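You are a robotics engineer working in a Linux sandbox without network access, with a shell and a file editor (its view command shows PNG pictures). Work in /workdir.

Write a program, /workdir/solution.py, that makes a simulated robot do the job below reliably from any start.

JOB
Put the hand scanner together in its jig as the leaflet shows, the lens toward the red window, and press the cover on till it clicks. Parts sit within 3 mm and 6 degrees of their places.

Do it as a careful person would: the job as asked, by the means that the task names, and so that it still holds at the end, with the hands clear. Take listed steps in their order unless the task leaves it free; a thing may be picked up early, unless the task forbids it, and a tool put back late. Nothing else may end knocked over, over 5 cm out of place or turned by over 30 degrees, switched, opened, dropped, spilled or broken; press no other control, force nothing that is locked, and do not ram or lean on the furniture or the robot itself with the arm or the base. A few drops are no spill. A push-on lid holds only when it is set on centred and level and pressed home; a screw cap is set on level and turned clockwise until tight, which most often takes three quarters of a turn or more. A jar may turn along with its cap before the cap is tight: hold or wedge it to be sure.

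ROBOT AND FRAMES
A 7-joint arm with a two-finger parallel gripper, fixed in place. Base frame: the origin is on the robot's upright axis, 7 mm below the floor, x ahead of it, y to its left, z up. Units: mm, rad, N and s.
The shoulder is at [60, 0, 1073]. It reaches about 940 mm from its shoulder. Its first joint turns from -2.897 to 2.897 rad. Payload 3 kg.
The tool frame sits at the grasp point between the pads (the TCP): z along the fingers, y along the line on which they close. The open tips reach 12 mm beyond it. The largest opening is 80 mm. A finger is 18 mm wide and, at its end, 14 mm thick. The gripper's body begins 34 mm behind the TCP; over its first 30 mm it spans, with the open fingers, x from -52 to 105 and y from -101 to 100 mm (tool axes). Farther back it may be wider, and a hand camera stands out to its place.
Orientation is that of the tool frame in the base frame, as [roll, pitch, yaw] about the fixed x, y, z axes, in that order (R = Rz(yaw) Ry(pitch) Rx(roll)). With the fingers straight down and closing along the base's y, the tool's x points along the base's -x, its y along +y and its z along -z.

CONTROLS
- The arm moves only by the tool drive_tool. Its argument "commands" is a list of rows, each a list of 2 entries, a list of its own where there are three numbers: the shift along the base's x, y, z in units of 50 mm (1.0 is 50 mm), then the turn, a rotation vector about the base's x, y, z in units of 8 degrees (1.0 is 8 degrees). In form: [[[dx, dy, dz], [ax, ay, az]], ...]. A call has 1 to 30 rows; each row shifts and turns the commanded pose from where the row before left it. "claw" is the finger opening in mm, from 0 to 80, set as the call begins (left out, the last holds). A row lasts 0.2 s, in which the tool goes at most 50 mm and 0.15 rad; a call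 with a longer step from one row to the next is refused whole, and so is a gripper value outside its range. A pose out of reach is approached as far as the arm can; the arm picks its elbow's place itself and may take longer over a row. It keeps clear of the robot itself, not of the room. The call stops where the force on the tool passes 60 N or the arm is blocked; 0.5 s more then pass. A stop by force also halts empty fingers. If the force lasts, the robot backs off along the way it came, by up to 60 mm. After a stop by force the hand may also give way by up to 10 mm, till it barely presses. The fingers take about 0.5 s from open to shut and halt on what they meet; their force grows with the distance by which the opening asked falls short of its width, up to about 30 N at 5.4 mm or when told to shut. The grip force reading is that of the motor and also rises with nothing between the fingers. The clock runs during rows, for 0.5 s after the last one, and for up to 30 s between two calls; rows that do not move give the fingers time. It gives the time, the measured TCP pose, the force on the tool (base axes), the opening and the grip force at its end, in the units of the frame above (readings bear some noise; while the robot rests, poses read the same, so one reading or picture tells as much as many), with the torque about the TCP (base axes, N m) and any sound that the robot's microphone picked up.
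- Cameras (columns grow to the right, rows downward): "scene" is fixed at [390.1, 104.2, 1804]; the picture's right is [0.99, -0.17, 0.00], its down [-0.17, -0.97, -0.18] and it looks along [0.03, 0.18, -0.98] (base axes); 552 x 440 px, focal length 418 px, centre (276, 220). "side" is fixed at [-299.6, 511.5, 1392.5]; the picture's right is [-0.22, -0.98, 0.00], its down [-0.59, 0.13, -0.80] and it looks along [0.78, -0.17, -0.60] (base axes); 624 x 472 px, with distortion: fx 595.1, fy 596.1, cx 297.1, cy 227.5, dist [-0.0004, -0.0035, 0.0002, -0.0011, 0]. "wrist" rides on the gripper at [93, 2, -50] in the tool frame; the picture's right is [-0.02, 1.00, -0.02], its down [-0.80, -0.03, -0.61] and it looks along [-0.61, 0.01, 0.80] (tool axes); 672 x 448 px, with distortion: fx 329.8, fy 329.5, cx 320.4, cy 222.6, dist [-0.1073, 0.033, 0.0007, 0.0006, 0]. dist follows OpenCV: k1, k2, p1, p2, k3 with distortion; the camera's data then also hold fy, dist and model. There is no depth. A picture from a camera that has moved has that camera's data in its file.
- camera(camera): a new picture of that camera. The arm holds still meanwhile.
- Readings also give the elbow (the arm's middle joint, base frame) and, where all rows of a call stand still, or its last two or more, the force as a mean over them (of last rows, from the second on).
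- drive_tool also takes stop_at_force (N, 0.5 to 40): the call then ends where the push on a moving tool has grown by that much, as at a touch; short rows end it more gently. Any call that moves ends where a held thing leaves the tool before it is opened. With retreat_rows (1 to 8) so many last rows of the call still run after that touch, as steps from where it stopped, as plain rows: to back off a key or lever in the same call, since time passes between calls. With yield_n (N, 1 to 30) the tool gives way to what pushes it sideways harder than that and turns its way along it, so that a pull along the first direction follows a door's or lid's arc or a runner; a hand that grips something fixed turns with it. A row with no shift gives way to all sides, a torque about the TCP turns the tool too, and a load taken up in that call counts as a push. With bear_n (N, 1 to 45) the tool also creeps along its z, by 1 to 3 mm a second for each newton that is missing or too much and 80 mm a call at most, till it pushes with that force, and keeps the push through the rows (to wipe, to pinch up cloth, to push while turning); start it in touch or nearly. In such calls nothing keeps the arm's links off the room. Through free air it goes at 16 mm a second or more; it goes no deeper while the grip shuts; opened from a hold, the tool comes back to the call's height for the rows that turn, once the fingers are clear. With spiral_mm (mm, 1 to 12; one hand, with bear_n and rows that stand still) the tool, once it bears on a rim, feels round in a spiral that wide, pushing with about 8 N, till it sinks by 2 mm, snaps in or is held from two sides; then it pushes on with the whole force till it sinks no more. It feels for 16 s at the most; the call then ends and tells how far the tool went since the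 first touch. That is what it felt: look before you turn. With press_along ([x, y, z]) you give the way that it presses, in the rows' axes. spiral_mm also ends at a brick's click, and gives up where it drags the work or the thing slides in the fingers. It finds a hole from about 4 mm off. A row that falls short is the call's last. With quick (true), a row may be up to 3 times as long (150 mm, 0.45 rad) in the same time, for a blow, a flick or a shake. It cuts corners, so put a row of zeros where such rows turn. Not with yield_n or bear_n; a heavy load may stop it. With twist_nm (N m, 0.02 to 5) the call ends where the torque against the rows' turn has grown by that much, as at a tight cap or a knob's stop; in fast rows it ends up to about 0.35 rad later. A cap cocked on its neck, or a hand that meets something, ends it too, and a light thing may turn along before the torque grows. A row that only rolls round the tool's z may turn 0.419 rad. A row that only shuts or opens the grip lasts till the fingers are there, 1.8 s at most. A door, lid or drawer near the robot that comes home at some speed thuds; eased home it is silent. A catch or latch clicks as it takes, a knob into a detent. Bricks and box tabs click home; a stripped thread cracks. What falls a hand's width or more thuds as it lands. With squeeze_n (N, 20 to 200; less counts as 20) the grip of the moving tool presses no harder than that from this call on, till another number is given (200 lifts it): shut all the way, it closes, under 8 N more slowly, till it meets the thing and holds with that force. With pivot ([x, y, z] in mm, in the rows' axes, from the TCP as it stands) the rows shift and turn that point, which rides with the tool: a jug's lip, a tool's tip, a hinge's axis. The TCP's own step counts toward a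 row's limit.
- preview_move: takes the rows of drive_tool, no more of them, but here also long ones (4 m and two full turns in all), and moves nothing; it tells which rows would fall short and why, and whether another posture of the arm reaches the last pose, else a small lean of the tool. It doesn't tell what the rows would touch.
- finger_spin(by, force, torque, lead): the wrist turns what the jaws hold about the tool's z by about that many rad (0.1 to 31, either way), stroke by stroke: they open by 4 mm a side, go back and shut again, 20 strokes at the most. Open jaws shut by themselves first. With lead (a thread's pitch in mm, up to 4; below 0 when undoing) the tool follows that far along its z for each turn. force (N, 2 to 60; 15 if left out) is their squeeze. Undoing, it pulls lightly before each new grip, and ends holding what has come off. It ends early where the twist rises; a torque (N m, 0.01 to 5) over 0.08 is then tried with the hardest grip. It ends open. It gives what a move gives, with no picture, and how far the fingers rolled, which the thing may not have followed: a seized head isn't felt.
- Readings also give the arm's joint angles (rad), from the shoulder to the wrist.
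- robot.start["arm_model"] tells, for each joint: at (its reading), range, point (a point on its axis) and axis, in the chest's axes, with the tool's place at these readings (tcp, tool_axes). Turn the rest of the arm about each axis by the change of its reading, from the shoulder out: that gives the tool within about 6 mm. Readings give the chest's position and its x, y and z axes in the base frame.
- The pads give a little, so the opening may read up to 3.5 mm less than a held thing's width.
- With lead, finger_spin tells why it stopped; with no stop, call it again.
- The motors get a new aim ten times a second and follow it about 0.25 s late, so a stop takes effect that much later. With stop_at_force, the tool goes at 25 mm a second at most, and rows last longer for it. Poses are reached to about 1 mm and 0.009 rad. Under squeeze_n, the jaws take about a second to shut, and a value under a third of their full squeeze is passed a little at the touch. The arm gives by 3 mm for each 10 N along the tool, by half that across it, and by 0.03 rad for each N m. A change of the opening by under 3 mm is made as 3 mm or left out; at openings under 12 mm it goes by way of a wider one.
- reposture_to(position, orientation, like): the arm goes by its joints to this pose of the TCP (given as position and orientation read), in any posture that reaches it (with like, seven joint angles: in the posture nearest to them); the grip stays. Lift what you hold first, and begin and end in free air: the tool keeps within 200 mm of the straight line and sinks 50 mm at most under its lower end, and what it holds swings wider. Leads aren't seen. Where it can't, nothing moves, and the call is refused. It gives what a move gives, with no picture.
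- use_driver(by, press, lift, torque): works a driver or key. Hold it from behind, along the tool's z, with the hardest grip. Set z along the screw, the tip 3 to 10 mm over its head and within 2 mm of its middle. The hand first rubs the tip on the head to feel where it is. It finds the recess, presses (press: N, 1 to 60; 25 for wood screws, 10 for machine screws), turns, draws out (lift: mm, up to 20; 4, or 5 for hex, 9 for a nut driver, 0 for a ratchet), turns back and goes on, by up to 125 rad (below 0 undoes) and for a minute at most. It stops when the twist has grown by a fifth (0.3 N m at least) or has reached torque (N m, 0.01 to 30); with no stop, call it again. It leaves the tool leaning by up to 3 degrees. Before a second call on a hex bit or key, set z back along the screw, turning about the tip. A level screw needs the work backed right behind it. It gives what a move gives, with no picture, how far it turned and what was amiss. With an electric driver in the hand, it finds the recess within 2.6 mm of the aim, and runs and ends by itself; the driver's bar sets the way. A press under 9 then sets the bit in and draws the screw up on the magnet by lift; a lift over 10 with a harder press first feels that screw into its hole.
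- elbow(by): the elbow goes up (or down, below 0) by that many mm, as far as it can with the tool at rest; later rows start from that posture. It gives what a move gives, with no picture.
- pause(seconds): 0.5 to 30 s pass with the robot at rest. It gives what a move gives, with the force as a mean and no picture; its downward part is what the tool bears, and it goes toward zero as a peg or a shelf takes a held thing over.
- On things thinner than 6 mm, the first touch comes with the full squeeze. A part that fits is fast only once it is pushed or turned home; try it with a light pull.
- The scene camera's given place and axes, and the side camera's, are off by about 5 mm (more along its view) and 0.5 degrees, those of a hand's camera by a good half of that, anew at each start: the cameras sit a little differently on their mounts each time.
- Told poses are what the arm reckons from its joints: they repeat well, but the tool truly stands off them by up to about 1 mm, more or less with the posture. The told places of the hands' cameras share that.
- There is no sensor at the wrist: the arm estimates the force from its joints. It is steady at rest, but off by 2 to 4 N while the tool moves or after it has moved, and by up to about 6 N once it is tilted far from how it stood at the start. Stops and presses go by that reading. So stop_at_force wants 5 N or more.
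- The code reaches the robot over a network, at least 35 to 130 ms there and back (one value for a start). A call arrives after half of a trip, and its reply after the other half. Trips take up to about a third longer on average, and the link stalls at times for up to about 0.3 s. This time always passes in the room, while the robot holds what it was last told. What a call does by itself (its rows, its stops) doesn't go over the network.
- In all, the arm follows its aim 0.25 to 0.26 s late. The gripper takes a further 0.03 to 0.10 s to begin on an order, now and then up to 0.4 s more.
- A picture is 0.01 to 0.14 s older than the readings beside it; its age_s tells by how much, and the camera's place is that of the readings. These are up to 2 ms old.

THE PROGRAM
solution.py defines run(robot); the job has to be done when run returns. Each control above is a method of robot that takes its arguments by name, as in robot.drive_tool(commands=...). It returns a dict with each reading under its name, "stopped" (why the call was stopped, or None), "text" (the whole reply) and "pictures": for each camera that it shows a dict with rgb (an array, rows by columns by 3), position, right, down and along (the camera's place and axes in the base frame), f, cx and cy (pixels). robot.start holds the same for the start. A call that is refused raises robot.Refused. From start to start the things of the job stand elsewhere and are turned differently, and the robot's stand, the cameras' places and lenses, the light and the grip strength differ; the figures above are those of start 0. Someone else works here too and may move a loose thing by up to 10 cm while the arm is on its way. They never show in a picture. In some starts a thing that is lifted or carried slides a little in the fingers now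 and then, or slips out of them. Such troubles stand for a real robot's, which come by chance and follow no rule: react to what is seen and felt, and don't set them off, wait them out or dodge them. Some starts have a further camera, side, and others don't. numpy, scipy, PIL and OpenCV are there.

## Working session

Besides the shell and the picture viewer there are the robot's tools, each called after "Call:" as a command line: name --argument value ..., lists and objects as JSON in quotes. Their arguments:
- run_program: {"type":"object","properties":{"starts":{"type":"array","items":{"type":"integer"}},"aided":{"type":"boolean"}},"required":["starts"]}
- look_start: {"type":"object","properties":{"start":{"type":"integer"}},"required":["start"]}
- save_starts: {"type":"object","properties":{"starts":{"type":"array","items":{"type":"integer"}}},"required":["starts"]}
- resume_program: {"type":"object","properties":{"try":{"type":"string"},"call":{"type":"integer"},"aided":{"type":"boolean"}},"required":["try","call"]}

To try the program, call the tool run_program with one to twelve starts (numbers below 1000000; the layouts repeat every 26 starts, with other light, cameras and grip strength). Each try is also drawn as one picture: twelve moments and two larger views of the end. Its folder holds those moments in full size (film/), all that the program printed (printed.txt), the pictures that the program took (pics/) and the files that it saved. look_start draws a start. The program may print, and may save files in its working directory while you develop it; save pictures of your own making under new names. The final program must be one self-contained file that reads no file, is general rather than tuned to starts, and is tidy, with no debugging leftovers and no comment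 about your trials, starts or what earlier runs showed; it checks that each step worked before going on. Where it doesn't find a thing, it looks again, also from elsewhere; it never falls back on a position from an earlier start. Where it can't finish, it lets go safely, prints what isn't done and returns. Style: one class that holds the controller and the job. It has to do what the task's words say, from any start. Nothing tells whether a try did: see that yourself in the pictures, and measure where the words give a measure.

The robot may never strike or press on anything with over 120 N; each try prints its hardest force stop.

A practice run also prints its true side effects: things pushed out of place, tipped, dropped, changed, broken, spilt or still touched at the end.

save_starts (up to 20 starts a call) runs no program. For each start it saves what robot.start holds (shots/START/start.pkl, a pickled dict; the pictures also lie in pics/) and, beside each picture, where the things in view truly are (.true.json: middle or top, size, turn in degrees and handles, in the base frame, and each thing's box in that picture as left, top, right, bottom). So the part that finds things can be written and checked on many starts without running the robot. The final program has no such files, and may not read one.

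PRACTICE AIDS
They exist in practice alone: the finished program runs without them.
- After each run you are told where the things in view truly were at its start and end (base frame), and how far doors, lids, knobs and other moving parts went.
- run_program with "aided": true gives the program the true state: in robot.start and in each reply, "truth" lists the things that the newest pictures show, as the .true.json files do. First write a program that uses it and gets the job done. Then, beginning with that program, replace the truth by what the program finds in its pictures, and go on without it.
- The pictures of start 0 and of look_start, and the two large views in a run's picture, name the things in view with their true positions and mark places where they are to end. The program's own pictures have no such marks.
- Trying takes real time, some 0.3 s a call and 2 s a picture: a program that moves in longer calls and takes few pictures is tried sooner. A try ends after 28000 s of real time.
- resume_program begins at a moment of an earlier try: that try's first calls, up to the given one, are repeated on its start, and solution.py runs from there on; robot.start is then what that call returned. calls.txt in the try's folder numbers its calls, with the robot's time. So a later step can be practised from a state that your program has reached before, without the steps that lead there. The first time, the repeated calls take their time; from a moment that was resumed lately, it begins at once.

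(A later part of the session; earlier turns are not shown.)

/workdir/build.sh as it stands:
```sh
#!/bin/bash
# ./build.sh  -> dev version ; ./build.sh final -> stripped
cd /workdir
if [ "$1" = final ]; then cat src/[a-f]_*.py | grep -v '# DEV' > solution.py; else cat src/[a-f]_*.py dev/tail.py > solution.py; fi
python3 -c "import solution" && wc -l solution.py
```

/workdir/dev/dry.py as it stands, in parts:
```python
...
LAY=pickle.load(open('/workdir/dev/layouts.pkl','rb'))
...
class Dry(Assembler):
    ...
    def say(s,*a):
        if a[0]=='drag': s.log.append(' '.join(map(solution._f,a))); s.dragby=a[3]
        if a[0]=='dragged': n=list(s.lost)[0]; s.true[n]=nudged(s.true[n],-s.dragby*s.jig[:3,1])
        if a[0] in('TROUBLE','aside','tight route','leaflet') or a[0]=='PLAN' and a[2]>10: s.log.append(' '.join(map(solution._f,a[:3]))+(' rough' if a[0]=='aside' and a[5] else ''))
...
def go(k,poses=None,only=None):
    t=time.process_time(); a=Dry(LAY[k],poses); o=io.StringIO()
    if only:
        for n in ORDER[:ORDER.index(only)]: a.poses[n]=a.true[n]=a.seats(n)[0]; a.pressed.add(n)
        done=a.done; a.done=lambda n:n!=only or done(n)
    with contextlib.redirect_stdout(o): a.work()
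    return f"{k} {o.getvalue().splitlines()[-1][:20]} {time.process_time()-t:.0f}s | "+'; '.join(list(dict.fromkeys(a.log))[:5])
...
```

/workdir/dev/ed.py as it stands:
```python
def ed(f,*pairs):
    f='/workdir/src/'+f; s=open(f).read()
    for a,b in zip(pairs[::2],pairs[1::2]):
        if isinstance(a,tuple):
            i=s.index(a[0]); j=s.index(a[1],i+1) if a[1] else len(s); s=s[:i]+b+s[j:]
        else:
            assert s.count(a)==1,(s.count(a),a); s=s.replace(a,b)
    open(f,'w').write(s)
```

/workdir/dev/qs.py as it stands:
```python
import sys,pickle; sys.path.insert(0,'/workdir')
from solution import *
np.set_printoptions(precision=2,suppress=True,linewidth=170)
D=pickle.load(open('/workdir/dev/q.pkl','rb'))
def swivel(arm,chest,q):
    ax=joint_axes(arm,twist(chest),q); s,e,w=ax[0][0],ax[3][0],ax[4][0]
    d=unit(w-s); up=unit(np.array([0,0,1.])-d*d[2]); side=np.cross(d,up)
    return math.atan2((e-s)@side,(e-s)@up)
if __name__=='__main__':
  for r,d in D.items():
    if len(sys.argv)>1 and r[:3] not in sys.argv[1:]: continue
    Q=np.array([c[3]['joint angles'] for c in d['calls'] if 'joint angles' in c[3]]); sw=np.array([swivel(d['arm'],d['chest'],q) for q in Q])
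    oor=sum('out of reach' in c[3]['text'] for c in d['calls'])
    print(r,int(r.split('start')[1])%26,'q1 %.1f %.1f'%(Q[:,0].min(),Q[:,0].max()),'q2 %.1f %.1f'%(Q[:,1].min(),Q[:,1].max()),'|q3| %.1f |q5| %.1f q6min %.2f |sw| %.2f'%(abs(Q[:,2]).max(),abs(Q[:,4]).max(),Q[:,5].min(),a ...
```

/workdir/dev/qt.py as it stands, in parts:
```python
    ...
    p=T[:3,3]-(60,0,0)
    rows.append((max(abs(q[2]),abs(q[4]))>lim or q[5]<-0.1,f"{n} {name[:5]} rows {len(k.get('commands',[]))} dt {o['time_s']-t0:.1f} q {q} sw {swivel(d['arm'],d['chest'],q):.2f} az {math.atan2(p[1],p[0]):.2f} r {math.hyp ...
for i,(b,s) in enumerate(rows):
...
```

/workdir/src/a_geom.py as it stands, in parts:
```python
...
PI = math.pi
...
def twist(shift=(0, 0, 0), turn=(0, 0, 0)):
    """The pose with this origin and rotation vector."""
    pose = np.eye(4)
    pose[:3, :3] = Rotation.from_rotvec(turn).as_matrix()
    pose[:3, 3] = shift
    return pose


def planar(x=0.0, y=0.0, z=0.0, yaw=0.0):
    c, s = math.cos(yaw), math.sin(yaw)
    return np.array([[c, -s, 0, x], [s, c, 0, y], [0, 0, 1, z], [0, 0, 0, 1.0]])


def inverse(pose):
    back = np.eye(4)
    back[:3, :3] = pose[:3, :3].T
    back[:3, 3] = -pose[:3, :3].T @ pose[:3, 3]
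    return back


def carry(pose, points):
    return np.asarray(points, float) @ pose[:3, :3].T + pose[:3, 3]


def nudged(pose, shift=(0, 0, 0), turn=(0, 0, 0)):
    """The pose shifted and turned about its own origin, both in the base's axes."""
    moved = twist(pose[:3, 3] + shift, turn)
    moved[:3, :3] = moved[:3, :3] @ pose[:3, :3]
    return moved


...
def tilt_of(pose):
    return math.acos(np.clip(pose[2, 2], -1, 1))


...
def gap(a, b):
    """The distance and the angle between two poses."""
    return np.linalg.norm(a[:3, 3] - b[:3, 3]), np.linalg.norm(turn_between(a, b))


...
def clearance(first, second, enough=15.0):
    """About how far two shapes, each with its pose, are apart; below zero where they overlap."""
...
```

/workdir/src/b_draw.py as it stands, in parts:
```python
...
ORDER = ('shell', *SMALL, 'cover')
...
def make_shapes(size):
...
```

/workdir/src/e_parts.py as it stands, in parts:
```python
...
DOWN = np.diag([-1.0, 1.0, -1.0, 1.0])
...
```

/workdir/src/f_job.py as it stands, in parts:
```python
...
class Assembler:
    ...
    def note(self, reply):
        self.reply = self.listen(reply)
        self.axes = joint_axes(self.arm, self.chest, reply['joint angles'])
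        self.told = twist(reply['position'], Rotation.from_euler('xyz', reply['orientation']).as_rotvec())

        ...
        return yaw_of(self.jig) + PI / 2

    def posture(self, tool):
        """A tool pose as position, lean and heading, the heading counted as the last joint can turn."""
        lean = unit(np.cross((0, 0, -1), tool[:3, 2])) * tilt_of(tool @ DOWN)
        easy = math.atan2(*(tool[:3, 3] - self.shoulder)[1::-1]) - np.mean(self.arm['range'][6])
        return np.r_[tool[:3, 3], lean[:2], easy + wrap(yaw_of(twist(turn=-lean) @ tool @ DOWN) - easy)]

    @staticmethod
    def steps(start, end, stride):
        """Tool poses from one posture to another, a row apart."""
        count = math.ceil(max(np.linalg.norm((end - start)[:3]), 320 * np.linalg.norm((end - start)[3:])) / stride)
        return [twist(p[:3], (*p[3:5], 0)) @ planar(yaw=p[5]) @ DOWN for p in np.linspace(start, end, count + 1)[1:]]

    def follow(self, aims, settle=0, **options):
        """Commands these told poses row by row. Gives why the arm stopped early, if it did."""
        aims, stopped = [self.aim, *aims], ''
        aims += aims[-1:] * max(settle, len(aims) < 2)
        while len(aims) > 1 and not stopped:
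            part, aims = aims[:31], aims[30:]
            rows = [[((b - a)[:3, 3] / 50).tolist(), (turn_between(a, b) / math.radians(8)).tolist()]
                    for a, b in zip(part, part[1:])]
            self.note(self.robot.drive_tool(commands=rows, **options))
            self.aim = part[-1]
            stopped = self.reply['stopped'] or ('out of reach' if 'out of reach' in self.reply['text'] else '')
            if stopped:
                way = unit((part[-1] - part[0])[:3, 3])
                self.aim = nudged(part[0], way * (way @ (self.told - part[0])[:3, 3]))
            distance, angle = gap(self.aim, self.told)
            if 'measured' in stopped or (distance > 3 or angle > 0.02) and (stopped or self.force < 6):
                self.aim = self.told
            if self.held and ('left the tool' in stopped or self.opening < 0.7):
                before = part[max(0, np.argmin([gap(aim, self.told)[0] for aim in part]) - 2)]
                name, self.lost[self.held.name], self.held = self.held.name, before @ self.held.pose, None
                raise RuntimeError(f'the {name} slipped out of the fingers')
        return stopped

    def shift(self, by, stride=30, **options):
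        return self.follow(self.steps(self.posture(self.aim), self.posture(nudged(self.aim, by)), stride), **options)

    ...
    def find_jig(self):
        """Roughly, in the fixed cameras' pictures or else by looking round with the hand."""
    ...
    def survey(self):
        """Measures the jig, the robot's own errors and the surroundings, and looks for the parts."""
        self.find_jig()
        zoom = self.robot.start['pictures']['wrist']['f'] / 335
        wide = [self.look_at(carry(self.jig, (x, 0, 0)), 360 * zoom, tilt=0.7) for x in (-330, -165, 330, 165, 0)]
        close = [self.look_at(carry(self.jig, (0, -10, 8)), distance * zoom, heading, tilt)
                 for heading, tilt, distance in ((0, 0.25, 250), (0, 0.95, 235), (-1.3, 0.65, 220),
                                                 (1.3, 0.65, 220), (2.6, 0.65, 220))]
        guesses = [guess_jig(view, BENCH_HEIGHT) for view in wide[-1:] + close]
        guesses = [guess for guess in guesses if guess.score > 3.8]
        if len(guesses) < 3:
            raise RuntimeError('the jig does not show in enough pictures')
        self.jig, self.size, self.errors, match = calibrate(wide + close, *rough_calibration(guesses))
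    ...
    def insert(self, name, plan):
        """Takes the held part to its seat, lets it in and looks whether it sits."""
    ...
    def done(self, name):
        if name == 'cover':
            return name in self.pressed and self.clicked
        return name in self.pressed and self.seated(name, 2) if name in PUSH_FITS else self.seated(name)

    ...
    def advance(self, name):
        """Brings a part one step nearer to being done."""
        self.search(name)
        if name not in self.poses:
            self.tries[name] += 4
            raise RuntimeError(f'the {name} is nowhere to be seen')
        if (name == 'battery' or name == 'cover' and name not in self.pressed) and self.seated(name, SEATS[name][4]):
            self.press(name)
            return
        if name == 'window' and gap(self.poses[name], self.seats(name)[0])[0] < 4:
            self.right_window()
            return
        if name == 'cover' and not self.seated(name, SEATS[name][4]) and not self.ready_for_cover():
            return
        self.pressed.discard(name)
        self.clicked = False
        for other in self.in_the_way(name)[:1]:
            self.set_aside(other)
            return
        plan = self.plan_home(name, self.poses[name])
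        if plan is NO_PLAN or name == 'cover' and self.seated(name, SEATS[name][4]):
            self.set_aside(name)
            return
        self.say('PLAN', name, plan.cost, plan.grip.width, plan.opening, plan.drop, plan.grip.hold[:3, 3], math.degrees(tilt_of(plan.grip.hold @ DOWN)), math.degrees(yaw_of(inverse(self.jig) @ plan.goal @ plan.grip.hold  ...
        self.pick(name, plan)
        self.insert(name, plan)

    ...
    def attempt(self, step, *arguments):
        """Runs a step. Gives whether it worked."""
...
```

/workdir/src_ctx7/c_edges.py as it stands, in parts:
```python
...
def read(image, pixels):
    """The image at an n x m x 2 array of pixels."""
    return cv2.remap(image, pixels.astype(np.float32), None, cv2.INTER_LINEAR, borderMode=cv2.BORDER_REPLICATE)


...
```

```bash
cd /workdir/dev && export OMP_NUM_THREADS=1 && cat > ik.py <<'E'
import numpy as np, math
from scipy.spatial.transform import Rotation
def rot(a,t):
    x,y,z=a; K=np.array([[0,-z,y],[z,0,-x],[-y,x,0]]); return np.eye(3)+math.sin(t)*K+(1-math.cos(t))*K@K
class Arm:
    def __init__(s,m,chest):
        s.P=np.array(m['point'])+chest; s.A=np.array(m['axis']); s.A/=np.linalg.norm(s.A,axis=1)[:,None]; s.at=np.array(m['at']); s.lo,s.hi=np.array(m['range']).T
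        s.tcp=np.array(m['tcp'])+chest; s.R=Rotation.from_matrix(np.array(m['tool_axes']).T).as_matrix()
    def fk(s,q):
        R=np.eye(3); t=np.zeros(3); P=[];A=[]
        for p,a,d in zip(s.P,s.A,q-s.at):
            P.append(R@p+t); A.append(R@a); M=rot(a,d); t=t+R@(p-M@p); R=R@M
        T=np.eye(4); T[:3,:3]=R@s.R; T[:3,3]=R@s.tcp+t
        return T,np.array(P),np.array(A)
    def jac(s,q):
        T,P,A=s.fk(q); return T,np.vstack([np.cross(A,T[:3,3]-P).T/1000,A.T]),P
    def ik(s,q,G,W=np.ones(7),its=3,lam=0.01,pull=0,home=None):
        q=q.copy()
        for i in range(its):
            T,J,_=s.jac(q); e=np.r_[(G-T)[:3,3]/1000,Rotation.from_matrix(G[:3,:3]@T[:3,:3].T).as_rotvec()]
            if i and np.abs(e).max()<2e-4: break
            w=W.copy()
            for _ in range(3):
                Jw=J*w; Ji=w[:,None]*Jw.T@np.linalg.inv(Jw@Jw.T+lam**2*np.eye(6)); d=Ji@e
                if pull and i==0: d+=(np.eye(7)-Ji@J)@(home-q)*pull
                out=((q+d>s.hi)|(q+d<s.lo))&(w>0)&((q>=s.hi-1e-6)|(q<=s.lo+1e-6))
                if not out.any(): break
                w[out]=0
            q=np.clip(q+d*min(1,.3/max(1e-9,np.abs(d).max())),s.lo,s.hi)
        return q
E
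cat > ikfit.py <<'E'
from qs import *
from ik import *
rng=np.random.default_rng(0); S=[]
for r,d in D.items():
    if r[:3] not in ('027','028','030'): continue
    A=Arm(d['arm'],d['chest']); c=d['calls']
    for a,b in zip(c,c[1:]):
        if b[1]=='drive_tool' and not b[3]['stopped'] and 'out of reach' not in b[3]['text']:
            q0,q1=np.array(a[3]['joint angles']),np.array(b[3]['joint angles'])
            S.append((A,q0,q1,np.array(b[2]['commands']),d['arm']['at']))
big=[s for s in S if np.abs(s[1]-s[2]).max()>.3]; print(len(S),len(big))
still=[s for s in S if np.abs(s[3]).max()==0]; print('still',len(still),np.std([s[2]-s[1] for s in still],0)*100)
sel=[big[i] for i in rng.choice(len(big),120,replace=False)]
def sim(s,**k):
    A,q,q1,rows,_=s; T=A.fk(q)[0]
    for sh,tu in rows:
        if not (sh.any() or tu.any()): continue
        T=nudged(T,sh*50,tu*math.radians(8)); q=A.ik(q,T,**k)
    return q-q1
def rep(**k):
    E=np.array([sim(s,**k) for s in sel]); e=np.linalg.norm(E,axis=1); print(k,np.percentile(e,[25,50,75,90,100]).round(3)); return E
if __name__=='__main__':
    rep()
    for p in (.005,.02): rep(pull=p,home=(sel[0][0].lo+sel[0][0].hi)/2)
E
time python3 ikfit.py
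```

```text
6151 2139
still 721 [0.24 0.13 0.22 0.23 0.25 0.36 0.31]
{} [0.01 0.02 0.03 0.04 0.14]
{'pull': 0.005, 'home': array([ 0.  ,  0.  ,  0.  ,  1.57,  0.  ,  1.27, -0.79])} [0.02 0.04 0.08 0.11 0.21]
{'pull': 0.02, 'home': array([ 0.  ,  0.  ,  0.  ,  1.57,  0.  ,  1.27, -0.79])} [0.05 0.13 0.29 0.4  0.73]
real	0m5.092s
user	0m4.993s
sys	0m0.092s
```

```bash
cd /workdir/dev && cat dry.py; cat dry2.py | head -40
```

```text
# dry.py [layouts] : the planner alone, with a perfect arm and perfect sight
from replay import *
import time,io,contextlib
LAY=pickle.load(open('/workdir/dev/layouts.pkl','rb'))
for _L in LAY.values(): patch(_L['fixtures'])
class Fake:
    Refused=type('Refused',(Exception,),{})
    def __init__(s,S): s.start=S; s.T=twist(S['position'],Rotation.from_euler('xyz',S['orientation']).as_rotvec()); s.w=80; s.part=0
    def drive_tool(s,commands,claw=None,**k):
        assert 1<=len(commands)<=30
        for d,r in commands:
            assert np.linalg.norm(d)<=1 and np.linalg.norm(r)*math.radians(8)<=.15,(d,r)
            s.T=nudged(s.T,np.array(d)*50,np.array(r)*math.radians(8))
        if claw is not None: assert 0<=claw<=80; s.w=claw or s.part
        return {**s.start,'position':s.T[:3,3].copy(),'orientation':Rotation.from_matrix(s.T[:3,:3]).as_euler('xyz'),'grip_width':s.w,'text':'','stopped':None}
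class Dry(Assembler):
    def __init__(s,L,poses=None):
        super().__init__(Fake(L['start'])); s.jig,s.size,s.bench,s.fixtures=L['jig'],L['size'],L['bench'],dict(L['fixtures'])
        s.shapes=make_shapes(s.size); s.grips={n:make_grips(n,s.size) for n in ORDER}; s.true={**L['first'],**(poses or {})}; s.poses=dict(s.true); s.log=[]
        s.move(s.jig@planar(0,-150,330,PI/2)@DOWN)
    def say(s,*a):
        if a[0]=='drag': s.log.append(' '.join(map(solution._f,a))); s.dragby=a[3]
        if a[0]=='dragged': n=list(s.lost)[0]; s.true[n]=nudged(s.true[n],-s.dragby*s.jig[:3,1])
        if a[0] in('TROUBLE','aside','tight route','leaflet') or a[0]=='PLAN' and a[2]>10: s.log.append(' '.join(map(solution._f,a[:3]))+(' rough' if a[0]=='aside' and a[5] else ''))
    def survey(s): pass
    def off(s,*a): pass
    def snap(s): return Record(screens=[])
    def refit(s,*a,**k): pass
    def refit_leaflet(s,*a,**k): pass
    def refit_held(s,*a): pass
    def take_stock(s,views,*a): s.poses={**s.true,**s.poses}; s.lost.clear()
    def forget(s,name): s.true[name]=s.poses[name]; super().forget(name)
    def pick(s,name,plan): s.robot.part=min(plan.grip.width,70); super().pick(name,plan); s.robot.part=3
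    def lower(s,goal,depth,beyond=6): s.centre(goal,s.held.pose); return 0
    def sink(s,depth,force): s.shift((0,0,-min(depth,15))); return 'touch'
    def press(s,name): s.clicked=name=='cover'; super().press(name)
def go(k,poses=None,only=None):
    t=time.process_time(); a=Dry(LAY[k],poses); o=io.StringIO()
    if only:
        for n in ORDER[:ORDER.index(only)]: a.poses[n]=a.true[n]=a.seats(n)[0]; a.pressed.add(n)
        done=a.done; a.done=lambda n:n!=only or done(n)
    with contextlib.redirect_stdout(o): a.work()
    return f"{k} {o.getvalue().splitlines()[-1][:20]} {time.process_time()-t:.0f}s | "+'; '.join(list(dict.fromkeys(a.log))[:5])
if __name__=='__main__':
    from multiprocessing import Pool
    for l in Pool(2).imap(go,list(map(int,sys.argv[1:])) or sorted(LAY)): print(l,flush=True)
# dry2.py LAYOUT part [rests]: a part in each of its rests at random places
from dry import *
k=int(sys.argv[1]); L=LAY[k]; shapes=make_shapes(L['size']); rng=np.random.default_rng(k); jobs=[]
for name in sys.argv[2:]:
    for i,rest in enumerate(RESTS[name]):
        if i==0: continue
        for rep in range(3 if name=='window' else 1):
            while True:
                xy=rng.uniform((-380,-110),(380,70)); p=carry(L['jig'],(*xy,0)); P=standing(shapes[name],rest,*p,rng.uniform(0,7))
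                if min(clearance((shapes[name],P),t) for t in [(shapes[n],q) for n,q in L['first'].items() if n!=name]+[L['fixtures'][f] for f in('jig','tray','leaflet')])>8: break
            jobs.append((name,i,xy.round(),P))
def f(j): return f'{j[0]} {j[1]} {j[2]} '+go(k,{j[0]:j[3]},j[0])
if os.environ.get("PROF"):
    import cProfile,pstats,signal; pr=cProfile.Profile(); signal.signal(signal.SIGALRM,lambda *a:sys.exit()); signal.alarm(150)
    try: print(pr.runcall(f,jobs[0]))
    finally: pstats.Stats(pr).sort_stats("cumtime").print_stats(22)
    sys.exit()
from multiprocessing import Pool
for l in Pool(2).imap(f,jobs): print(l,flush=True)
```

```bash
cd /workdir && cat > solution.py <<'E'
import math, numpy as np
def show(t,o):
    print(t,o['time_s'],o['position'],o['orientation'],o['joint angles'],o['contact_force'],o['stopped'],[l for l in o['text'].split('\n') if not l.startswith(('time_s','position','orientation','contact_force','moment','grip','joint','elbow:','chest','mean force'))])
def run(robot):
    o=robot.start; show('start',o)
    def tr(t,f,**k):
        try: o=f(**k); show(t,o); return o
        except robot.Refused as e: print(t,'REFUSED',e)
    Z=[[[0,0,0],[0,0,0]]]*2
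    o=tr('up',robot.drive_tool,commands=[[[0,0,.5],[0,0,0]]]*2+Z)
    tr('elbow',robot.elbow,by=200)
    o=tr('still',robot.drive_tool,commands=Z)
    p=o['position']; q=o['joint angles']; az=math.atan2(p[1],p[0]-60)
    tr('repost',robot.reposture_to,position=p,orientation=o['orientation'],like=[az,.3,0,q[3],0,.7,0])
    tr('still',robot.drive_tool,commands=Z)
    tr('elbow',robot.elbow,by=200)
    tr('turn',robot.drive_tool,commands=[[[0,0,0],[0,0,1]]]*15+Z)
    tr('elbow-',robot.elbow,by=-40)
    tr('still',robot.drive_tool,commands=Z)
    tr('elbow',robot.elbow,by=200)
    tr('still',robot.drive_tool,commands=Z)
    o=tr('elbow-',robot.elbow,by=-40)
    p=o['position']; q=o['joint angles']
    tr('repost',robot.reposture_to,position=p,orientation=o['orientation'],like=[az,.3,0,q[3],0,.7,-2])
    tr('still',robot.drive_tool,commands=Z)
E
```

```text
(no output)
```

Call:
resume_program --try "031_start111" --call 154

```text
start 111: the program ran to its end; ended at 351 s after 14 calls; force stops 0; side effects: none; picture: runs/035_start111/film.png
truly, at the start (base frame, mm): lower scanner shell middle [300.0, 422.0, 760.0], turned -64.0 degrees; silver scan module middle [373.0, 233.0, 770.0], turned 71.0 degrees; blue battery pack middle [232.0, 583.0, 763.0], turned 108.0 degrees; red scanner window middle [516.0, 28.0, 767.0], turned 35.0 degrees; green circuit board middle [699.0, 185.0, 752.0], turned -143.0 degrees; teal scanner trigger middle [304.0, 621.0, 757.0], turned -169.0 degrees; scanner cover middle [487.0, 195.0, 756.0], turned -46.0 degrees; blue brake roller middle [-42.0, 647.0, 768.0], turned 36.0 degrees; steel roller middle [-91.0, 611.0, 768.0], turned 36.0 degrees; steel roller middle [7.0, 683.0, 768.0], turned 36.0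 degrees
truly, at the end (base frame, mm): lower scanner shell middle [400.0, 300.0, 767.0], turned -54.0 degrees; silver scan module middle [463.0, 312.0, 773.0], turned -54.0 degrees; blue battery pack middle [232.0, 583.0, 763.0], turned 108.0 degrees; red scanner window middle [479.0, 290.0, 774.0], turned 127.0 degrees; green circuit board middle [436.0, 348.0, 780.0], turned -54.0 degrees; teal scanner trigger middle [304.0, 621.0, 757.0], turned -169.0 degrees; scanner cover middle [487.0, 195.0, 756.0], turned -46.0 degrees; scanner leaflet middle [543.0, 432.0, 885.0], turned -54.0 degrees; steel roller middle [57.0, 720.0, 768.0], turned -144.0 degrees; steel roller middle [7.0, 683.0, 768.0], turned 36.0 degrees; blue brake roller middle [-42.0, 647.0, 768.0], turned 36.0 degrees
start 326.0 [329.8, 469.9, 888.6] [3.126, 0.005, -2.286] [2.857, -1.478, -1.56, 2.142, -1.484, 1.515, 0.998] [-0.8, 0.6, -0.3] None ['out of reach, approached as far as the arm can: row 9 (row 9: joint 1 at its end (1 is at the shoulder); short by 23.0 mm and 0.07 rad)']
up 327.4 [329.7, 469.8, 938.9] [3.126, 0.005, -2.285] [2.85, -1.377, -1.489, 2.128, -1.358, 1.522, 0.983] [-1.0, 1.3, -1.4] None []
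elbow 328.9 [330.1, 469.8, 939.0] [3.126, 0.005, -2.285] [2.855, -0.841, -1.695, 2.164, -0.969, 1.089, 0.826] [0.1, 1.6, 0.1] None ['out of reach, approached as far as the arm can: row 1']
still 329.9 [330.1, 469.7, 938.9] [3.126, 0.005, -2.285] [2.855, -0.843, -1.695, 2.164, -0.969, 1.091, 0.827] [-0.1, 1.6, 0.2] None []
repost 333.5 [330.3, 469.7, 938.9] [3.126, 0.005, -2.283] [1.089, 0.161, -0.044, 2.238, 0.031, 0.737, 0.164] [-0.1, 0.3, -0.1] None []
still 334.5 [330.2, 469.8, 939.2] [3.126, 0.005, -2.283] [1.091, 0.159, -0.044, 2.238, 0.031, 0.737, 0.164] [-0.2, 0.3, 0.0] None []
elbow 335.4 [330.2, 469.8, 939.2] [3.126, 0.005, -2.283] [1.091, 0.159, -0.044, 2.238, 0.031, 0.737, 0.164] [-0.2, 0.3, 0.0] None ['out of reach, approached as far as the arm can: row 1']
turn 339.4 [329.8, 469.7, 939.3] [3.124, 0.003, -0.192] [0.88, 0.171, 0.171, 2.218, -0.045, 0.773, -1.868] [1.0, -0.1, -2.2] None []
elbow- 341.6 [330.6, 469.3, 938.9] [3.124, 0.003, -0.194] [-0.176, 0.541, 1.278, 2.18, -0.668, 0.929, -1.44] [-0.7, 0.3, -0.6] None []
still 342.6 [330.2, 469.4, 938.8] [3.124, 0.003, -0.194] [-0.175, 0.541, 1.276, 2.18, -0.667, 0.927, -1.442] [-1.0, 0.6, -0.4] None []
elbow 344.1 [329.7, 470.0, 939.3] [3.124, 0.003, -0.192] [0.227, 0.25, 0.834, 2.211, -0.262, 0.794, -1.714] [0.0, 0.8, -0.8] None ['out of reach, approached as far as the arm can: row 1']
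still 345.1 [330.2, 469.6, 939.1] [3.124, 0.003, -0.194] [0.225, 0.25, 0.836, 2.213, -0.264, 0.794, -1.714] [-0.2, 1.0, -1.1] None []
elbow- 346.5 [330.1, 469.9, 939.5] [3.124, 0.002, -0.194] [-0.178, 0.546, 1.281, 2.178, -0.672, 0.932, -1.436] [-1.2, 0.8, 0.4] None []
repost 349.6 [329.8, 469.8, 939.9] [3.126, 0.0, -0.194] [1.164, 0.168, -0.115, 2.22, 0.021, 0.771, -1.913] [-0.2, 1.1, -0.2] None []
still 350.6 [329.9, 470.0, 939.7] [3.124, 0.002, -0.192] [1.164, 0.169, -0.115, 2.218, 0.021, 0.773, -1.913] [0.1, 1.0, -0.3] None []
```

```bash
cd /workdir && ./build.sh >/dev/null && cd dev && export OMP_NUM_THREADS=1 OPENBLAS_NUM_THREADS=1 && cp dry.py dry_old.py && python3 - <<'E'
s=open('dry.py').read()
a=s.index('class Fake'); b=s.index('class Dry')
s=s[:a]+'''from ik import Arm
class Fake:
    Refused=type('Refused',(Exception,),{})
    def __init__(s,S):
        s.start=S; s.T=twist(S['position'],Rotation.from_euler('xyz',S['orientation']).as_rotvec()); s.w=80; s.part=0
        s.A=Arm(S['arm_model'],S['chest position']); s.q=np.array(S['joint angles']); s.Q=[]; s.oor=0; s.rep=0; s.calls=0
    def reply(s,text=''):
        return {**s.start,'position':s.T[:3,3].copy(),'orientation':Rotation.from_matrix(s.T[:3,:3]).as_euler('xyz'),'grip_width':s.w,'text':text,'stopped':None,'joint angles':s.q.tolist()}
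    def drive_tool(s,commands,claw=None,**k):
        assert 1<=len(commands)<=30; text=''; s.calls+=1
        for d,r in commands:
            assert np.linalg.norm(d)<=1 and np.linalg.norm(r)*math.radians(8)<=.15,(d,r)
            if not any(d) and not any(r): continue
            s.T=nudged(s.T,np.array(d)*50,np.array(r)*math.radians(8)); s.q=s.A.ik(s.q,s.T,its=20); s.Q.append(s.q)
            T=s.A.fk(s.q)[0]
            if np.greater(gap(T,s.T),(5,.04)).any(): s.T=T; text='out of reach'; s.oor+=1; break
        if claw is not None: assert 0<=claw<=80; s.w=claw or s.part
        if os.environ.get('V'): print(s.calls,len(commands),s.q.round(2).tolist(),s.T[:3,3].round(),round(math.degrees(tilt_of(s.T@DOWN))),text,file=sys.stderr)
        return s.reply(text)
    def reposture_to(s,position,orientation,like):
        s.T=twist(position,Rotation.from_euler('xyz',orientation).as_rotvec()); s.q=s.A.ik(np.array(like,float),s.T,its=60); s.rep+=1
        for _ in range(10): s.q=s.A.ik(s.q,s.T,its=10,pull=.5,home=np.array(like,float))
        if os.environ.get('V'): print('REPOSTURE',s.q.round(2).tolist(),file=sys.stderr)
        assert gap(s.A.fk(s.q)[0],s.T)[0]<2
        return s.reply()
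'''+s[b:]
s=s.replace('''{time.process_time()-t:.0f}s | "''','''{time.process_time()-t:.0f}s q1,3,5 {np.abs(a.robot.Q).max(0)[[0,2,4]]} oor {a.robot.oor} rep {a.robot.rep} | "''')
open('dry.py','w').write(s)
E
time python3 dry.py | cut -c1-220
```

```text
0 Done: the scanner is 10s q1,3,5 [1.5 0.8 0.8] oor 0 rep 0 | 
1 Done: the scanner is 12s q1,3,5 [1.7 0.7 0.7] oor 0 rep 0 | aside board 6.67
2 Done: the scanner is 10s q1,3,5 [1.9 1.2 0.9] oor 0 rep 0 | 
3 Done: the scanner is 11s q1,3,5 [1.4 0.6 0.6] oor 0 rep 0 | PLAN board 12.07
4 Done: the scanner is 12s q1,3,5 [1.3 0.7 1. ] oor 0 rep 0 | aside module 12.33; PLAN trigger 10.54
5 Done: the scanner is 10s q1,3,5 [2.1 0.9 1.1] oor 0 rep 0 | 
6 Done: the scanner is 15s q1,3,5 [1.6 0.6 0.8] oor 0 rep 0 | drag trigger 4.92 100 38.97 1.88
7 Done: the scanner is 11s q1,3,5 [1.2 0.8 1.2] oor 0 rep 0 | aside board 24.22
8 Done: the scanner is 15s q1,3,5 [1.2 0.6 0.8] oor 0 rep 0 | aside module 11.18 rough
9 Done: the scanner is 12s q1,3,5 [1.3 0.6 0.7] oor 0 rep 0 | aside board 5.95
10 Done: the scanner is 11s q1,3,5 [1.8 1.1 1.1] oor 0 rep 0 | 
11 Done: the scanner is 25s q1,3,5 [2.2 1.2 0.9] oor 0 rep 0 | aside board 6.89; aside battery 10.39 rough
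12 Done: the scanner is 9s q1,3,5 [1.6 0.9 0.8] oor 0 rep 0 | 
13 Done: the scanner is 13s q1,3,5 [2.  0.6 0.8] oor 0 rep 0 | PLAN board 20.54; aside trigger 10.12
14 Done: the scanner is 10s q1,3,5 [1.6 0.8 0.5] oor 0 rep 0 | PLAN battery 10.81; PLAN trigger 10.13
15 Done: the scanner is 10s q1,3,5 [1.4 0.6 0.6] oor 0 rep 0 | 
16 Done: the scanner is 10s q1,3,5 [2.9 2.4 1.6] oor 1 rep 0 | PLAN board 18.71; TROUBLE the arm did not get where it was sent (out of reach)
17 Done: the scanner is 19s q1,3,5 [1.6 0.7 0.7] oor 0 rep 0 | aside trigger 8.36; aside module 5.74; aside board 9.31
18 Done: the scanner is 9s q1,3,5 [1.4 0.5 0.8] oor 0 rep 0 | PLAN board 15.25
19 Done: the scanner is 13s q1,3,5 [2.3 1.7 1.2] oor 0 rep 0 | aside module 4.95
20 Done: the scanner is 10s q1,3,5 [1.4 0.5 0.8] oor 0 rep 0 | aside module 0.90
21 Done: the scanner is 8s q1,3,5 [0.9 0.5 0.5] oor 0 rep 0 | 
22 Done: the scanner is 11s q1,3,5 [1.8 0.8 0.8] oor 0 rep 0 | aside board 23.73
23 Done: the scanner is 23s q1,3,5 [1.9 1.2 0.9] oor 0 rep 0 | aside board 15.44 rough
24 Done: the scanner is 9s q1,3,5 [1.7 0.8 0.5] oor 0 rep 0 | 
25 Done: the scanner is 11s q1,3,5 [1.4 0.6 1.1] oor 0 rep 0 | 
real	2m42.222s
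user	5m16.627s
sys	0m0.323s
```

```bash
cd /workdir && sed -n 158,185p runs/031_start115/calls.txt | tr '\n' ';'; cat > solution.py <<'E'
import math, numpy as np
def show(t,o):
    print(t,o.get('time_s'),o.get('position'),o.get('orientation'),o.get('joint angles'),o['stopped'],[l[-110:] for l in o['text'].split('\n') if not l.startswith(('time_s','position','orientation','contact_force','moment','grip','joint','elbow:','chest','mean force'))])
def run(robot):
    o=robot.start; show('start',o)
    def tr(t,f,**k):
        try: o=f(**k); show(t,o); return o
        except robot.Refused as e: print(t,'REFUSED',e)
    Z=[[[0,0,0],[0,0,0]]]*2
    for _ in range(12):
        n=int((1070-o['position'][2])/30)
        if n<1: break
        o=tr('up',robot.drive_tool,commands=[[[0,0,.6],[0,0,0]]]*n+Z)
    p=o['position']; q=o['joint angles']; az=math.atan2(p[1],p[0]-60)
    tr('repost',robot.reposture_to,position=[60+400*math.cos(az),400*math.sin(az),1075],orientation=[math.pi,0,az+math.pi],like=[az,0,0,2.4,0,1,0])
    tr('still',robot.drive_tool,commands=Z)
E
```

```text
158 332.4 s camera;159 333.9 s drive_tool;160 335.8 s drive_tool;161 335.9 s camera;162 350.8 s drive_tool;163 358.2 s drive_tool;164 361.8 s drive_tool;165 363.5 s drive_tool;166 364.5 s drive_tool;167 366.3 s drive_tool;168 370.8 s drive_tool;169 372.1 s drive_tool;170 374.1 s drive_tool;171 375.1 s drive_tool;172 376.6 s drive_tool;173 377.3 s drive_tool;174 378.3 s drive_tool;175 379.1 s drive_tool;176 380.1 s drive_tool;177 380.9 s drive_tool;178 381.6 s drive_tool;179 382.4 s drive_tool;180 383.2 s drive_tool;181 384.0 s drive_tool;182 384.8 s drive_tool;183 385.5 s drive_tool;184 386.3 s drive_tool;185 387.1 s drive_tool;
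```

Call:
resume_program --try "031_start115" --call 185

```text
start 115: the program ran to its end; ended at 401 s after 14 calls; force stops 0; side effects: none; picture: runs/036_start115/film.png
truly, at the start (base frame, mm): lower scanner shell middle [572.0, 201.0, 753.0], turned -53.0 degrees; silver scan module middle [749.0, 227.0, 756.0], turned -70.0 degrees; blue battery pack middle [357.0, 657.0, 756.0], turned -30.0 degrees; red scanner window middle [642.0, 109.0, 761.0], turned 45.0 degrees; green circuit board middle [783.0, 291.0, 745.0], turned 89.0 degrees; teal scanner trigger middle [221.0, 664.0, 750.0], turned -175.0 degrees; scanner cover middle [313.0, 495.0, 750.0], turned 57.0 degrees; button tin middle [630.0, -183.0, 747.0], turned -68.0 degrees; shoelace pack middle [777.0, 0.0, 759.0], turned -5.0 degrees
truly, at the end (base frame, mm): lower scanner shell middle [456.0, 359.0, 761.0], turned -41.0 degrees; silver scan module middle [519.0, 386.0, 767.0], turned -41.0 degrees; blue battery pack middle [479.0, 327.0, 755.0], turned -30.0 degrees; red scanner window middle [540.0, 366.0, 768.0], turned 139.0 degrees; green circuit board middle [482.0, 416.0, 774.0], turned -42.0 degrees; teal scanner trigger middle [221.0, 664.0, 750.0], turned -175.0 degrees; scanner cover middle [313.0, 495.0, 750.0], turned 57.0 degrees; scanner leaflet middle [575.0, 498.0, 887.0], turned -41.0 degrees
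 and 0.017 rad)']
up 389.4 [473.2, 292.2, 898.4] [2.518, 0.199, -3.121] [0.229, 0.401, 0.017, 2.269, -1.773, -0.569, 2.068] None ['ar as the arm can: row 1 (row 1: joint 6, 7 at its end (1 is at the shoulder); short by 22.0 mm and 0.017 rad)']
up 390.2 [472.8, 291.4, 907.1] [2.511, 0.204, -3.122] [0.23, 0.38, 0.014, 2.272, -1.784, -0.578, 2.084] None ['ar as the arm can: row 1 (row 1: joint 6, 7 at its end (1 is at the shoulder); short by 22.0 mm and 0.017 rad)']
up 390.9 [471.0, 291.1, 915.0] [2.503, 0.215, -3.133] [0.223, 0.354, 0.019, 2.295, -1.763, -0.578, 2.066] None ['ar as the arm can: row 1 (row 1: joint 6, 7 at its end (1 is at the shoulder); short by 22.0 mm and 0.017 rad)']
up 391.7 [469.7, 291.1, 923.6] [2.496, 0.22, -3.135] [0.225, 0.332, 0.017, 2.304, -1.768, -0.583, 2.077] None ['ar as the arm can: row 1 (row 1: joint 6, 7 at its end (1 is at the shoulder); short by 22.0 mm and 0.017 rad)']
up 392.5 [468.5, 290.9, 931.3] [2.49, 0.234, -3.135] [0.168, 0.311, 0.075, 2.314, -1.778, -0.572, 2.077] None ['ar as the arm can: row 1 (row 1: joint 6, 7 at its end (1 is at the shoulder); short by 22.0 mm and 0.017 rad)']
up 393.2 [468.2, 290.2, 939.4] [2.48, 0.244, 3.138] [0.162, 0.286, 0.079, 2.332, -1.758, -0.574, 2.063] None ['ar as the arm can: row 1 (row 1: joint 6, 7 at its end (1 is at the shoulder); short by 22.0 mm and 0.017 rad)']
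up 394.0 [467.0, 290.6, 947.8] [2.48, 0.256, 3.138] [0.166, 0.262, 0.079, 2.337, -1.768, -0.572, 2.077] None ['ar as the arm can: row 1 (row 1: joint 6, 7 at its end (1 is at the shoulder); short by 22.0 mm and 0.017 rad)']
up 394.8 [465.3, 290.4, 956.0] [2.468, 0.271, 3.135] [0.159, 0.239, 0.082, 2.354, -1.747, -0.581, 2.056] None ['ar as the arm can: row 1 (row 1: joint 6, 7 at its end (1 is at the shoulder); short by 22.0 mm and 0.017 rad)']
up 395.5 [464.6, 289.9, 963.8] [2.461, 0.275, 3.131] [0.099, 0.222, 0.141, 2.356, -1.768, -0.578, 2.077] None ['ar as the arm can: row 1 (row 1: joint 6, 7 at its end (1 is at the shoulder); short by 22.0 mm and 0.017 rad)']
up 396.3 [463.3, 290.2, 971.4] [2.454, 0.289, 3.126] [0.098, 0.197, 0.143, 2.37, -1.754, -0.578, 2.068] None ['ar as the arm can: row 1 (row 1: joint 6, 7 at its end (1 is at the shoulder); short by 22.0 mm and 0.017 rad)']
repost 399.9 [384.2, 233.7, 1075.2] [3.142, 0.002, -2.52] [0.614, -0.457, 0.01, 2.525, 0.005, 1.072, -0.002] None []
still 400.9 [384.4, 233.9, 1075.2] [3.142, 0.002, -2.52] [0.614, -0.457, 0.009, 2.525, 0.003, 1.072, -0.002] None []
```

```bash
cd /workdir && ./build.sh > /dev/null && cd dev && export OMP_NUM_THREADS=1 && cat > qd.py <<'E'
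from qs import *
from ik import *
R=[]
for r,d in D.items():
    if r[:3] not in ('027','028','030'): continue
    A=Arm(d['arm'],d['chest']); J=d['jig']
    for n,_,_,o in d['calls'][::3]:
        q=np.array(o['joint angles']); T=A.fk(q)[0]
        if T[2,3]-J[2,3]>120 and max(abs(q[2]),abs(q[4]))>.6:
            az=math.atan2(T[1,3],T[0,3]-60); h=np.array([az,.3,0,2.4,0,.7,q[6]]); p=q
            for _ in range(20): p=A.ik(p,T,its=10,pull=.3,home=h)
            dev=np.array([(inverse(J)@(A.fk(q+(p-q)*t)[0]-T))[:3,3] for t in(.25,.5,.75)])
            R.append((max(abs(q[2]),abs(q[4])),np.linalg.norm(dev,axis=1).max(),dev[:,1].max(),dev[:,2].min(),*carry(inverse(J),T[:3,3])))
R=np.array(R)
for lo,hi in((.6,.8),(.8,1.1),(1.1,1.4),(1.4,3)):
    m=(R[:,0]>lo)&(R[:,0]<=hi); print(lo,hi,m.sum(),R[m,1].max(),R[m,2].max(),R[m,3].min())
print(sorted(round(math.hypot(*(d['jig'][:2,3]-(60,0)))) for r,d in D.items() if r[:3] in ('027','028')))
E
python3 qd.py; cd ..; cat > solution.py <<'E'
import math, numpy as np
def show(t,o):
    print(t,o.get('time_s'),o.get('position'),o.get('joint angles'),o['stopped'])
def run(robot):
    o=robot.start; show('start',o)
    def tr(t,f,**k):
        try: o=f(**k); show(t,o); return o
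        except robot.Refused as e: print(t,'REFUSED',e)
    p=o['position']; q=o['joint angles']; az=math.atan2(p[1],p[0]-60)
    tr('repost',robot.reposture_to,position=p,orientation=o['orientation'],like=[az,.3,0,2.4,0,.7,-.8])
E
```

```text
0.6 0.8 66 32.25450748743235 0.8627894203984124 -28.68382018965587
0.8 1.1 27 54.22867867107542 0.8331537195939677 -46.90254317127616
1.1 1.4 18 105.93416617654819 9.00607845664462 -84.76846243526151
1.4 3 13 130.89256667372567 0.0895482965158505 -105.78819704462066
[444, 454, 523, 534, 536, 545, 550, 550, 551, 558, 579, 582, 589, 599, 616, 626, 627, 629, 635, 651, 653, 691, 701, 703]
```

Call:
resume_program --try "031_start111" --call 154

```text
start 111: the program ran to its end; ended at 330 s after 1 calls; force stops 0; side effects: none; picture: runs/037_start111/film.png
truly, at the start (base frame, mm): lower scanner shell middle [300.0, 422.0, 760.0], turned -64.0 degrees; silver scan module middle [373.0, 233.0, 770.0], turned 71.0 degrees; blue battery pack middle [232.0, 583.0, 763.0], turned 108.0 degrees; red scanner window middle [516.0, 28.0, 767.0], turned 35.0 degrees; green circuit board middle [699.0, 185.0, 752.0], turned -143.0 degrees; teal scanner trigger middle [304.0, 621.0, 757.0], turned -169.0 degrees; scanner cover middle [487.0, 195.0, 756.0], turned -46.0 degrees; blue brake roller middle [-42.0, 647.0, 768.0], turned 36.0 degrees; steel roller middle [-91.0, 611.0, 768.0], turned 36.0 degrees; steel roller middle [7.0, 683.0, 768.0], turned 36.0 degrees
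truly, at the end (base frame, mm): lower scanner shell middle [400.0, 300.0, 767.0], turned -54.0 degrees; silver scan module middle [463.0, 312.0, 773.0], turned -54.0 degrees; blue battery pack middle [232.0, 583.0, 763.0], turned 108.0 degrees; red scanner window middle [479.0, 290.0, 774.0], turned 127.0 degrees; green circuit board middle [436.0, 348.0, 780.0], turned -54.0 degrees; teal scanner trigger middle [304.0, 621.0, 757.0], turned -169.0 degrees; scanner cover middle [487.0, 195.0, 756.0], turned -46.0 degrees; scanner leaflet middle [543.0, 432.0, 885.0], turned -54.0 degrees; steel roller middle [57.0, 720.0, 768.0], turned -144.0 degrees; steel roller middle [7.0, 683.0, 768.0], turned 36.0 degrees; blue brake roller middle [-42.0, 647.0, 768.0], turned 36.0 degrees
start 326.0 [329.8, 469.9, 888.6] [2.857, -1.478, -1.56, 2.142, -1.484, 1.515, 0.998] None
repost 329.6 [330.3, 470.2, 888.1] [1.443, 0.281, -0.393, 2.251, 0.211, 0.632, 0.04] None
```

View /workdir/runs/037_start111/film.png

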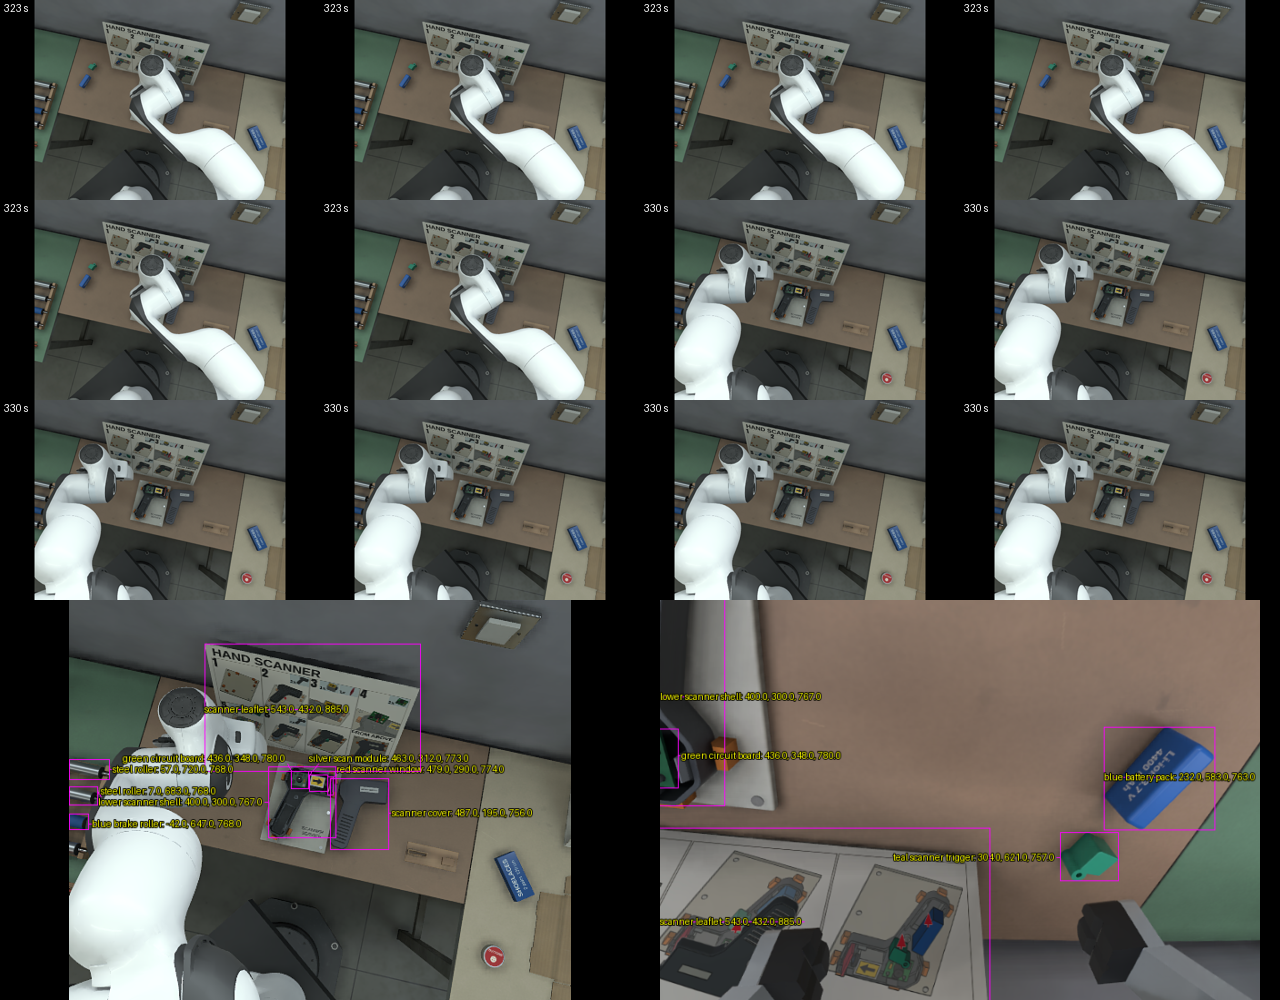

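```bash
cd /workdir && python3 - <<'E'
import sys; sys.path.insert(0,'dev')
from ed import ed
ed('f_job.py','''    @staticmethod
    def way_up(tool):''','''    def unwind(self):
        """Brings the arm back into one upright plane, high in free air, if it has twisted far out of it."""
        if np.abs(self.reply['joint angles'])[[2, 4]].max() < 0.6:
            return
        goal = self.jig @ planar(0, -100, 220, PI / 2) @ DOWN
        self.say('unwind', self.reply['joint angles'])  # DEV
        self.attempt(self.travel, goal)
        for _ in range(30):
            if (goal - self.tool)[2, 3] > 20:
                self.shift((0, 0, (goal - self.tool)[2, 3]))
        upright = [math.atan2(*(goal[:3, 3] - self.shoulder)[1::-1]), 0, 0, 2.4, 0, 0.8, 0]
        self.note(self.robot.reposture_to(position=goal[:3, 3].tolist(), like=upright,
                                          orientation=Rotation.from_matrix(goal[:3, :3]).as_euler('xyz').tolist()))
        self.aim = self.told

    @staticmethod
    def way_up(tool):''',
'''        self.find_jig()
        zoom''','''        self.find_jig()
        self.unwind()
        zoom''',
'''        """Brings a part one step nearer to being done."""
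''','''        """Brings a part one step nearer to being done."""
        self.unwind()
''')
E
./build.sh; cd dev; export OMP_NUM_THREADS=1 OPENBLAS_NUM_THREADS=1; cat > dry4.py <<'E'
# dry4.py first last : parts of one layout, turned at random, on the bench of another
from dry import *
def f(seed):
    rng=np.random.default_rng(seed)
    while True:
        a,b=rng.choice(sorted(LAY),2); A,B=LAY[a],LAY[b]; M=A['jig']@inverse(B['jig']); shapes=make_shapes(B['size'])
        L={**B,'start':A['start'],'jig':A['jig'],'fixtures':{n:(S,M@P) for n,(S,P) in B['fixtures'].items()},'first':{n:M@P for n,P in B['first'].items()}}
        if max(math.hypot(*(P[:2,3]-(60,0))) for P in L['first'].values())<800: break
    for n in ORDER:
        if n=='window': continue
        for _ in range(30):
            c=carry(L['first'][n],shapes[n].middle)*(1,1,0); P=twist(c,(0,0,rng.uniform(0,7)))@twist(-c)@L['first'][n]
            if min(clearance((shapes[n],P),t) for t in [(shapes[m],q) for m,q in L['first'].items() if m!=n]+[L['fixtures'][f] for f in('jig','tray','leaflet')])>10: L['first'][n]=P; break
    LAY[1000+seed]=L
    try: return f'{a},{b} '+go(1000+seed)
    finally: del LAY[1000+seed]
if __name__=='__main__':
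    from multiprocessing import Pool
    seeds=range(int(sys.argv[1]),int(sys.argv[2])) if len(sys.argv)==3 else list(map(int,sys.argv[1].split(',')))
    for l in Pool(2).imap(f,seeds): print(l,flush=True)
E
(python3 dry.py; python3 dry4.py 0 150) > /tmp/dry4a.txt 2>&1 &
sleep 570; cut -c1-200 /tmp/dry4a.txt | grep -v "Done.*oor 0"; wc -l /tmp/dry4a.txt
```

```text
2034 solution.py
24,1 1029 Done: the scanner is 13s q1,3,5 [1.9 1.  2. ] oor 2 rep 1 | PLAN board 18.53; TROUBLE the arm did not get where it was sent (out of reach)
16,3 1059 Done: the scanner is 15s q1,3,5 [2.9 1.9 2.1] oor 1 rep 3 | PLAN board 12.03; aside battery 14.78; TROUBLE the arm did not get where it was sent (out of reach)
91 /tmp/dry4a.txt
```

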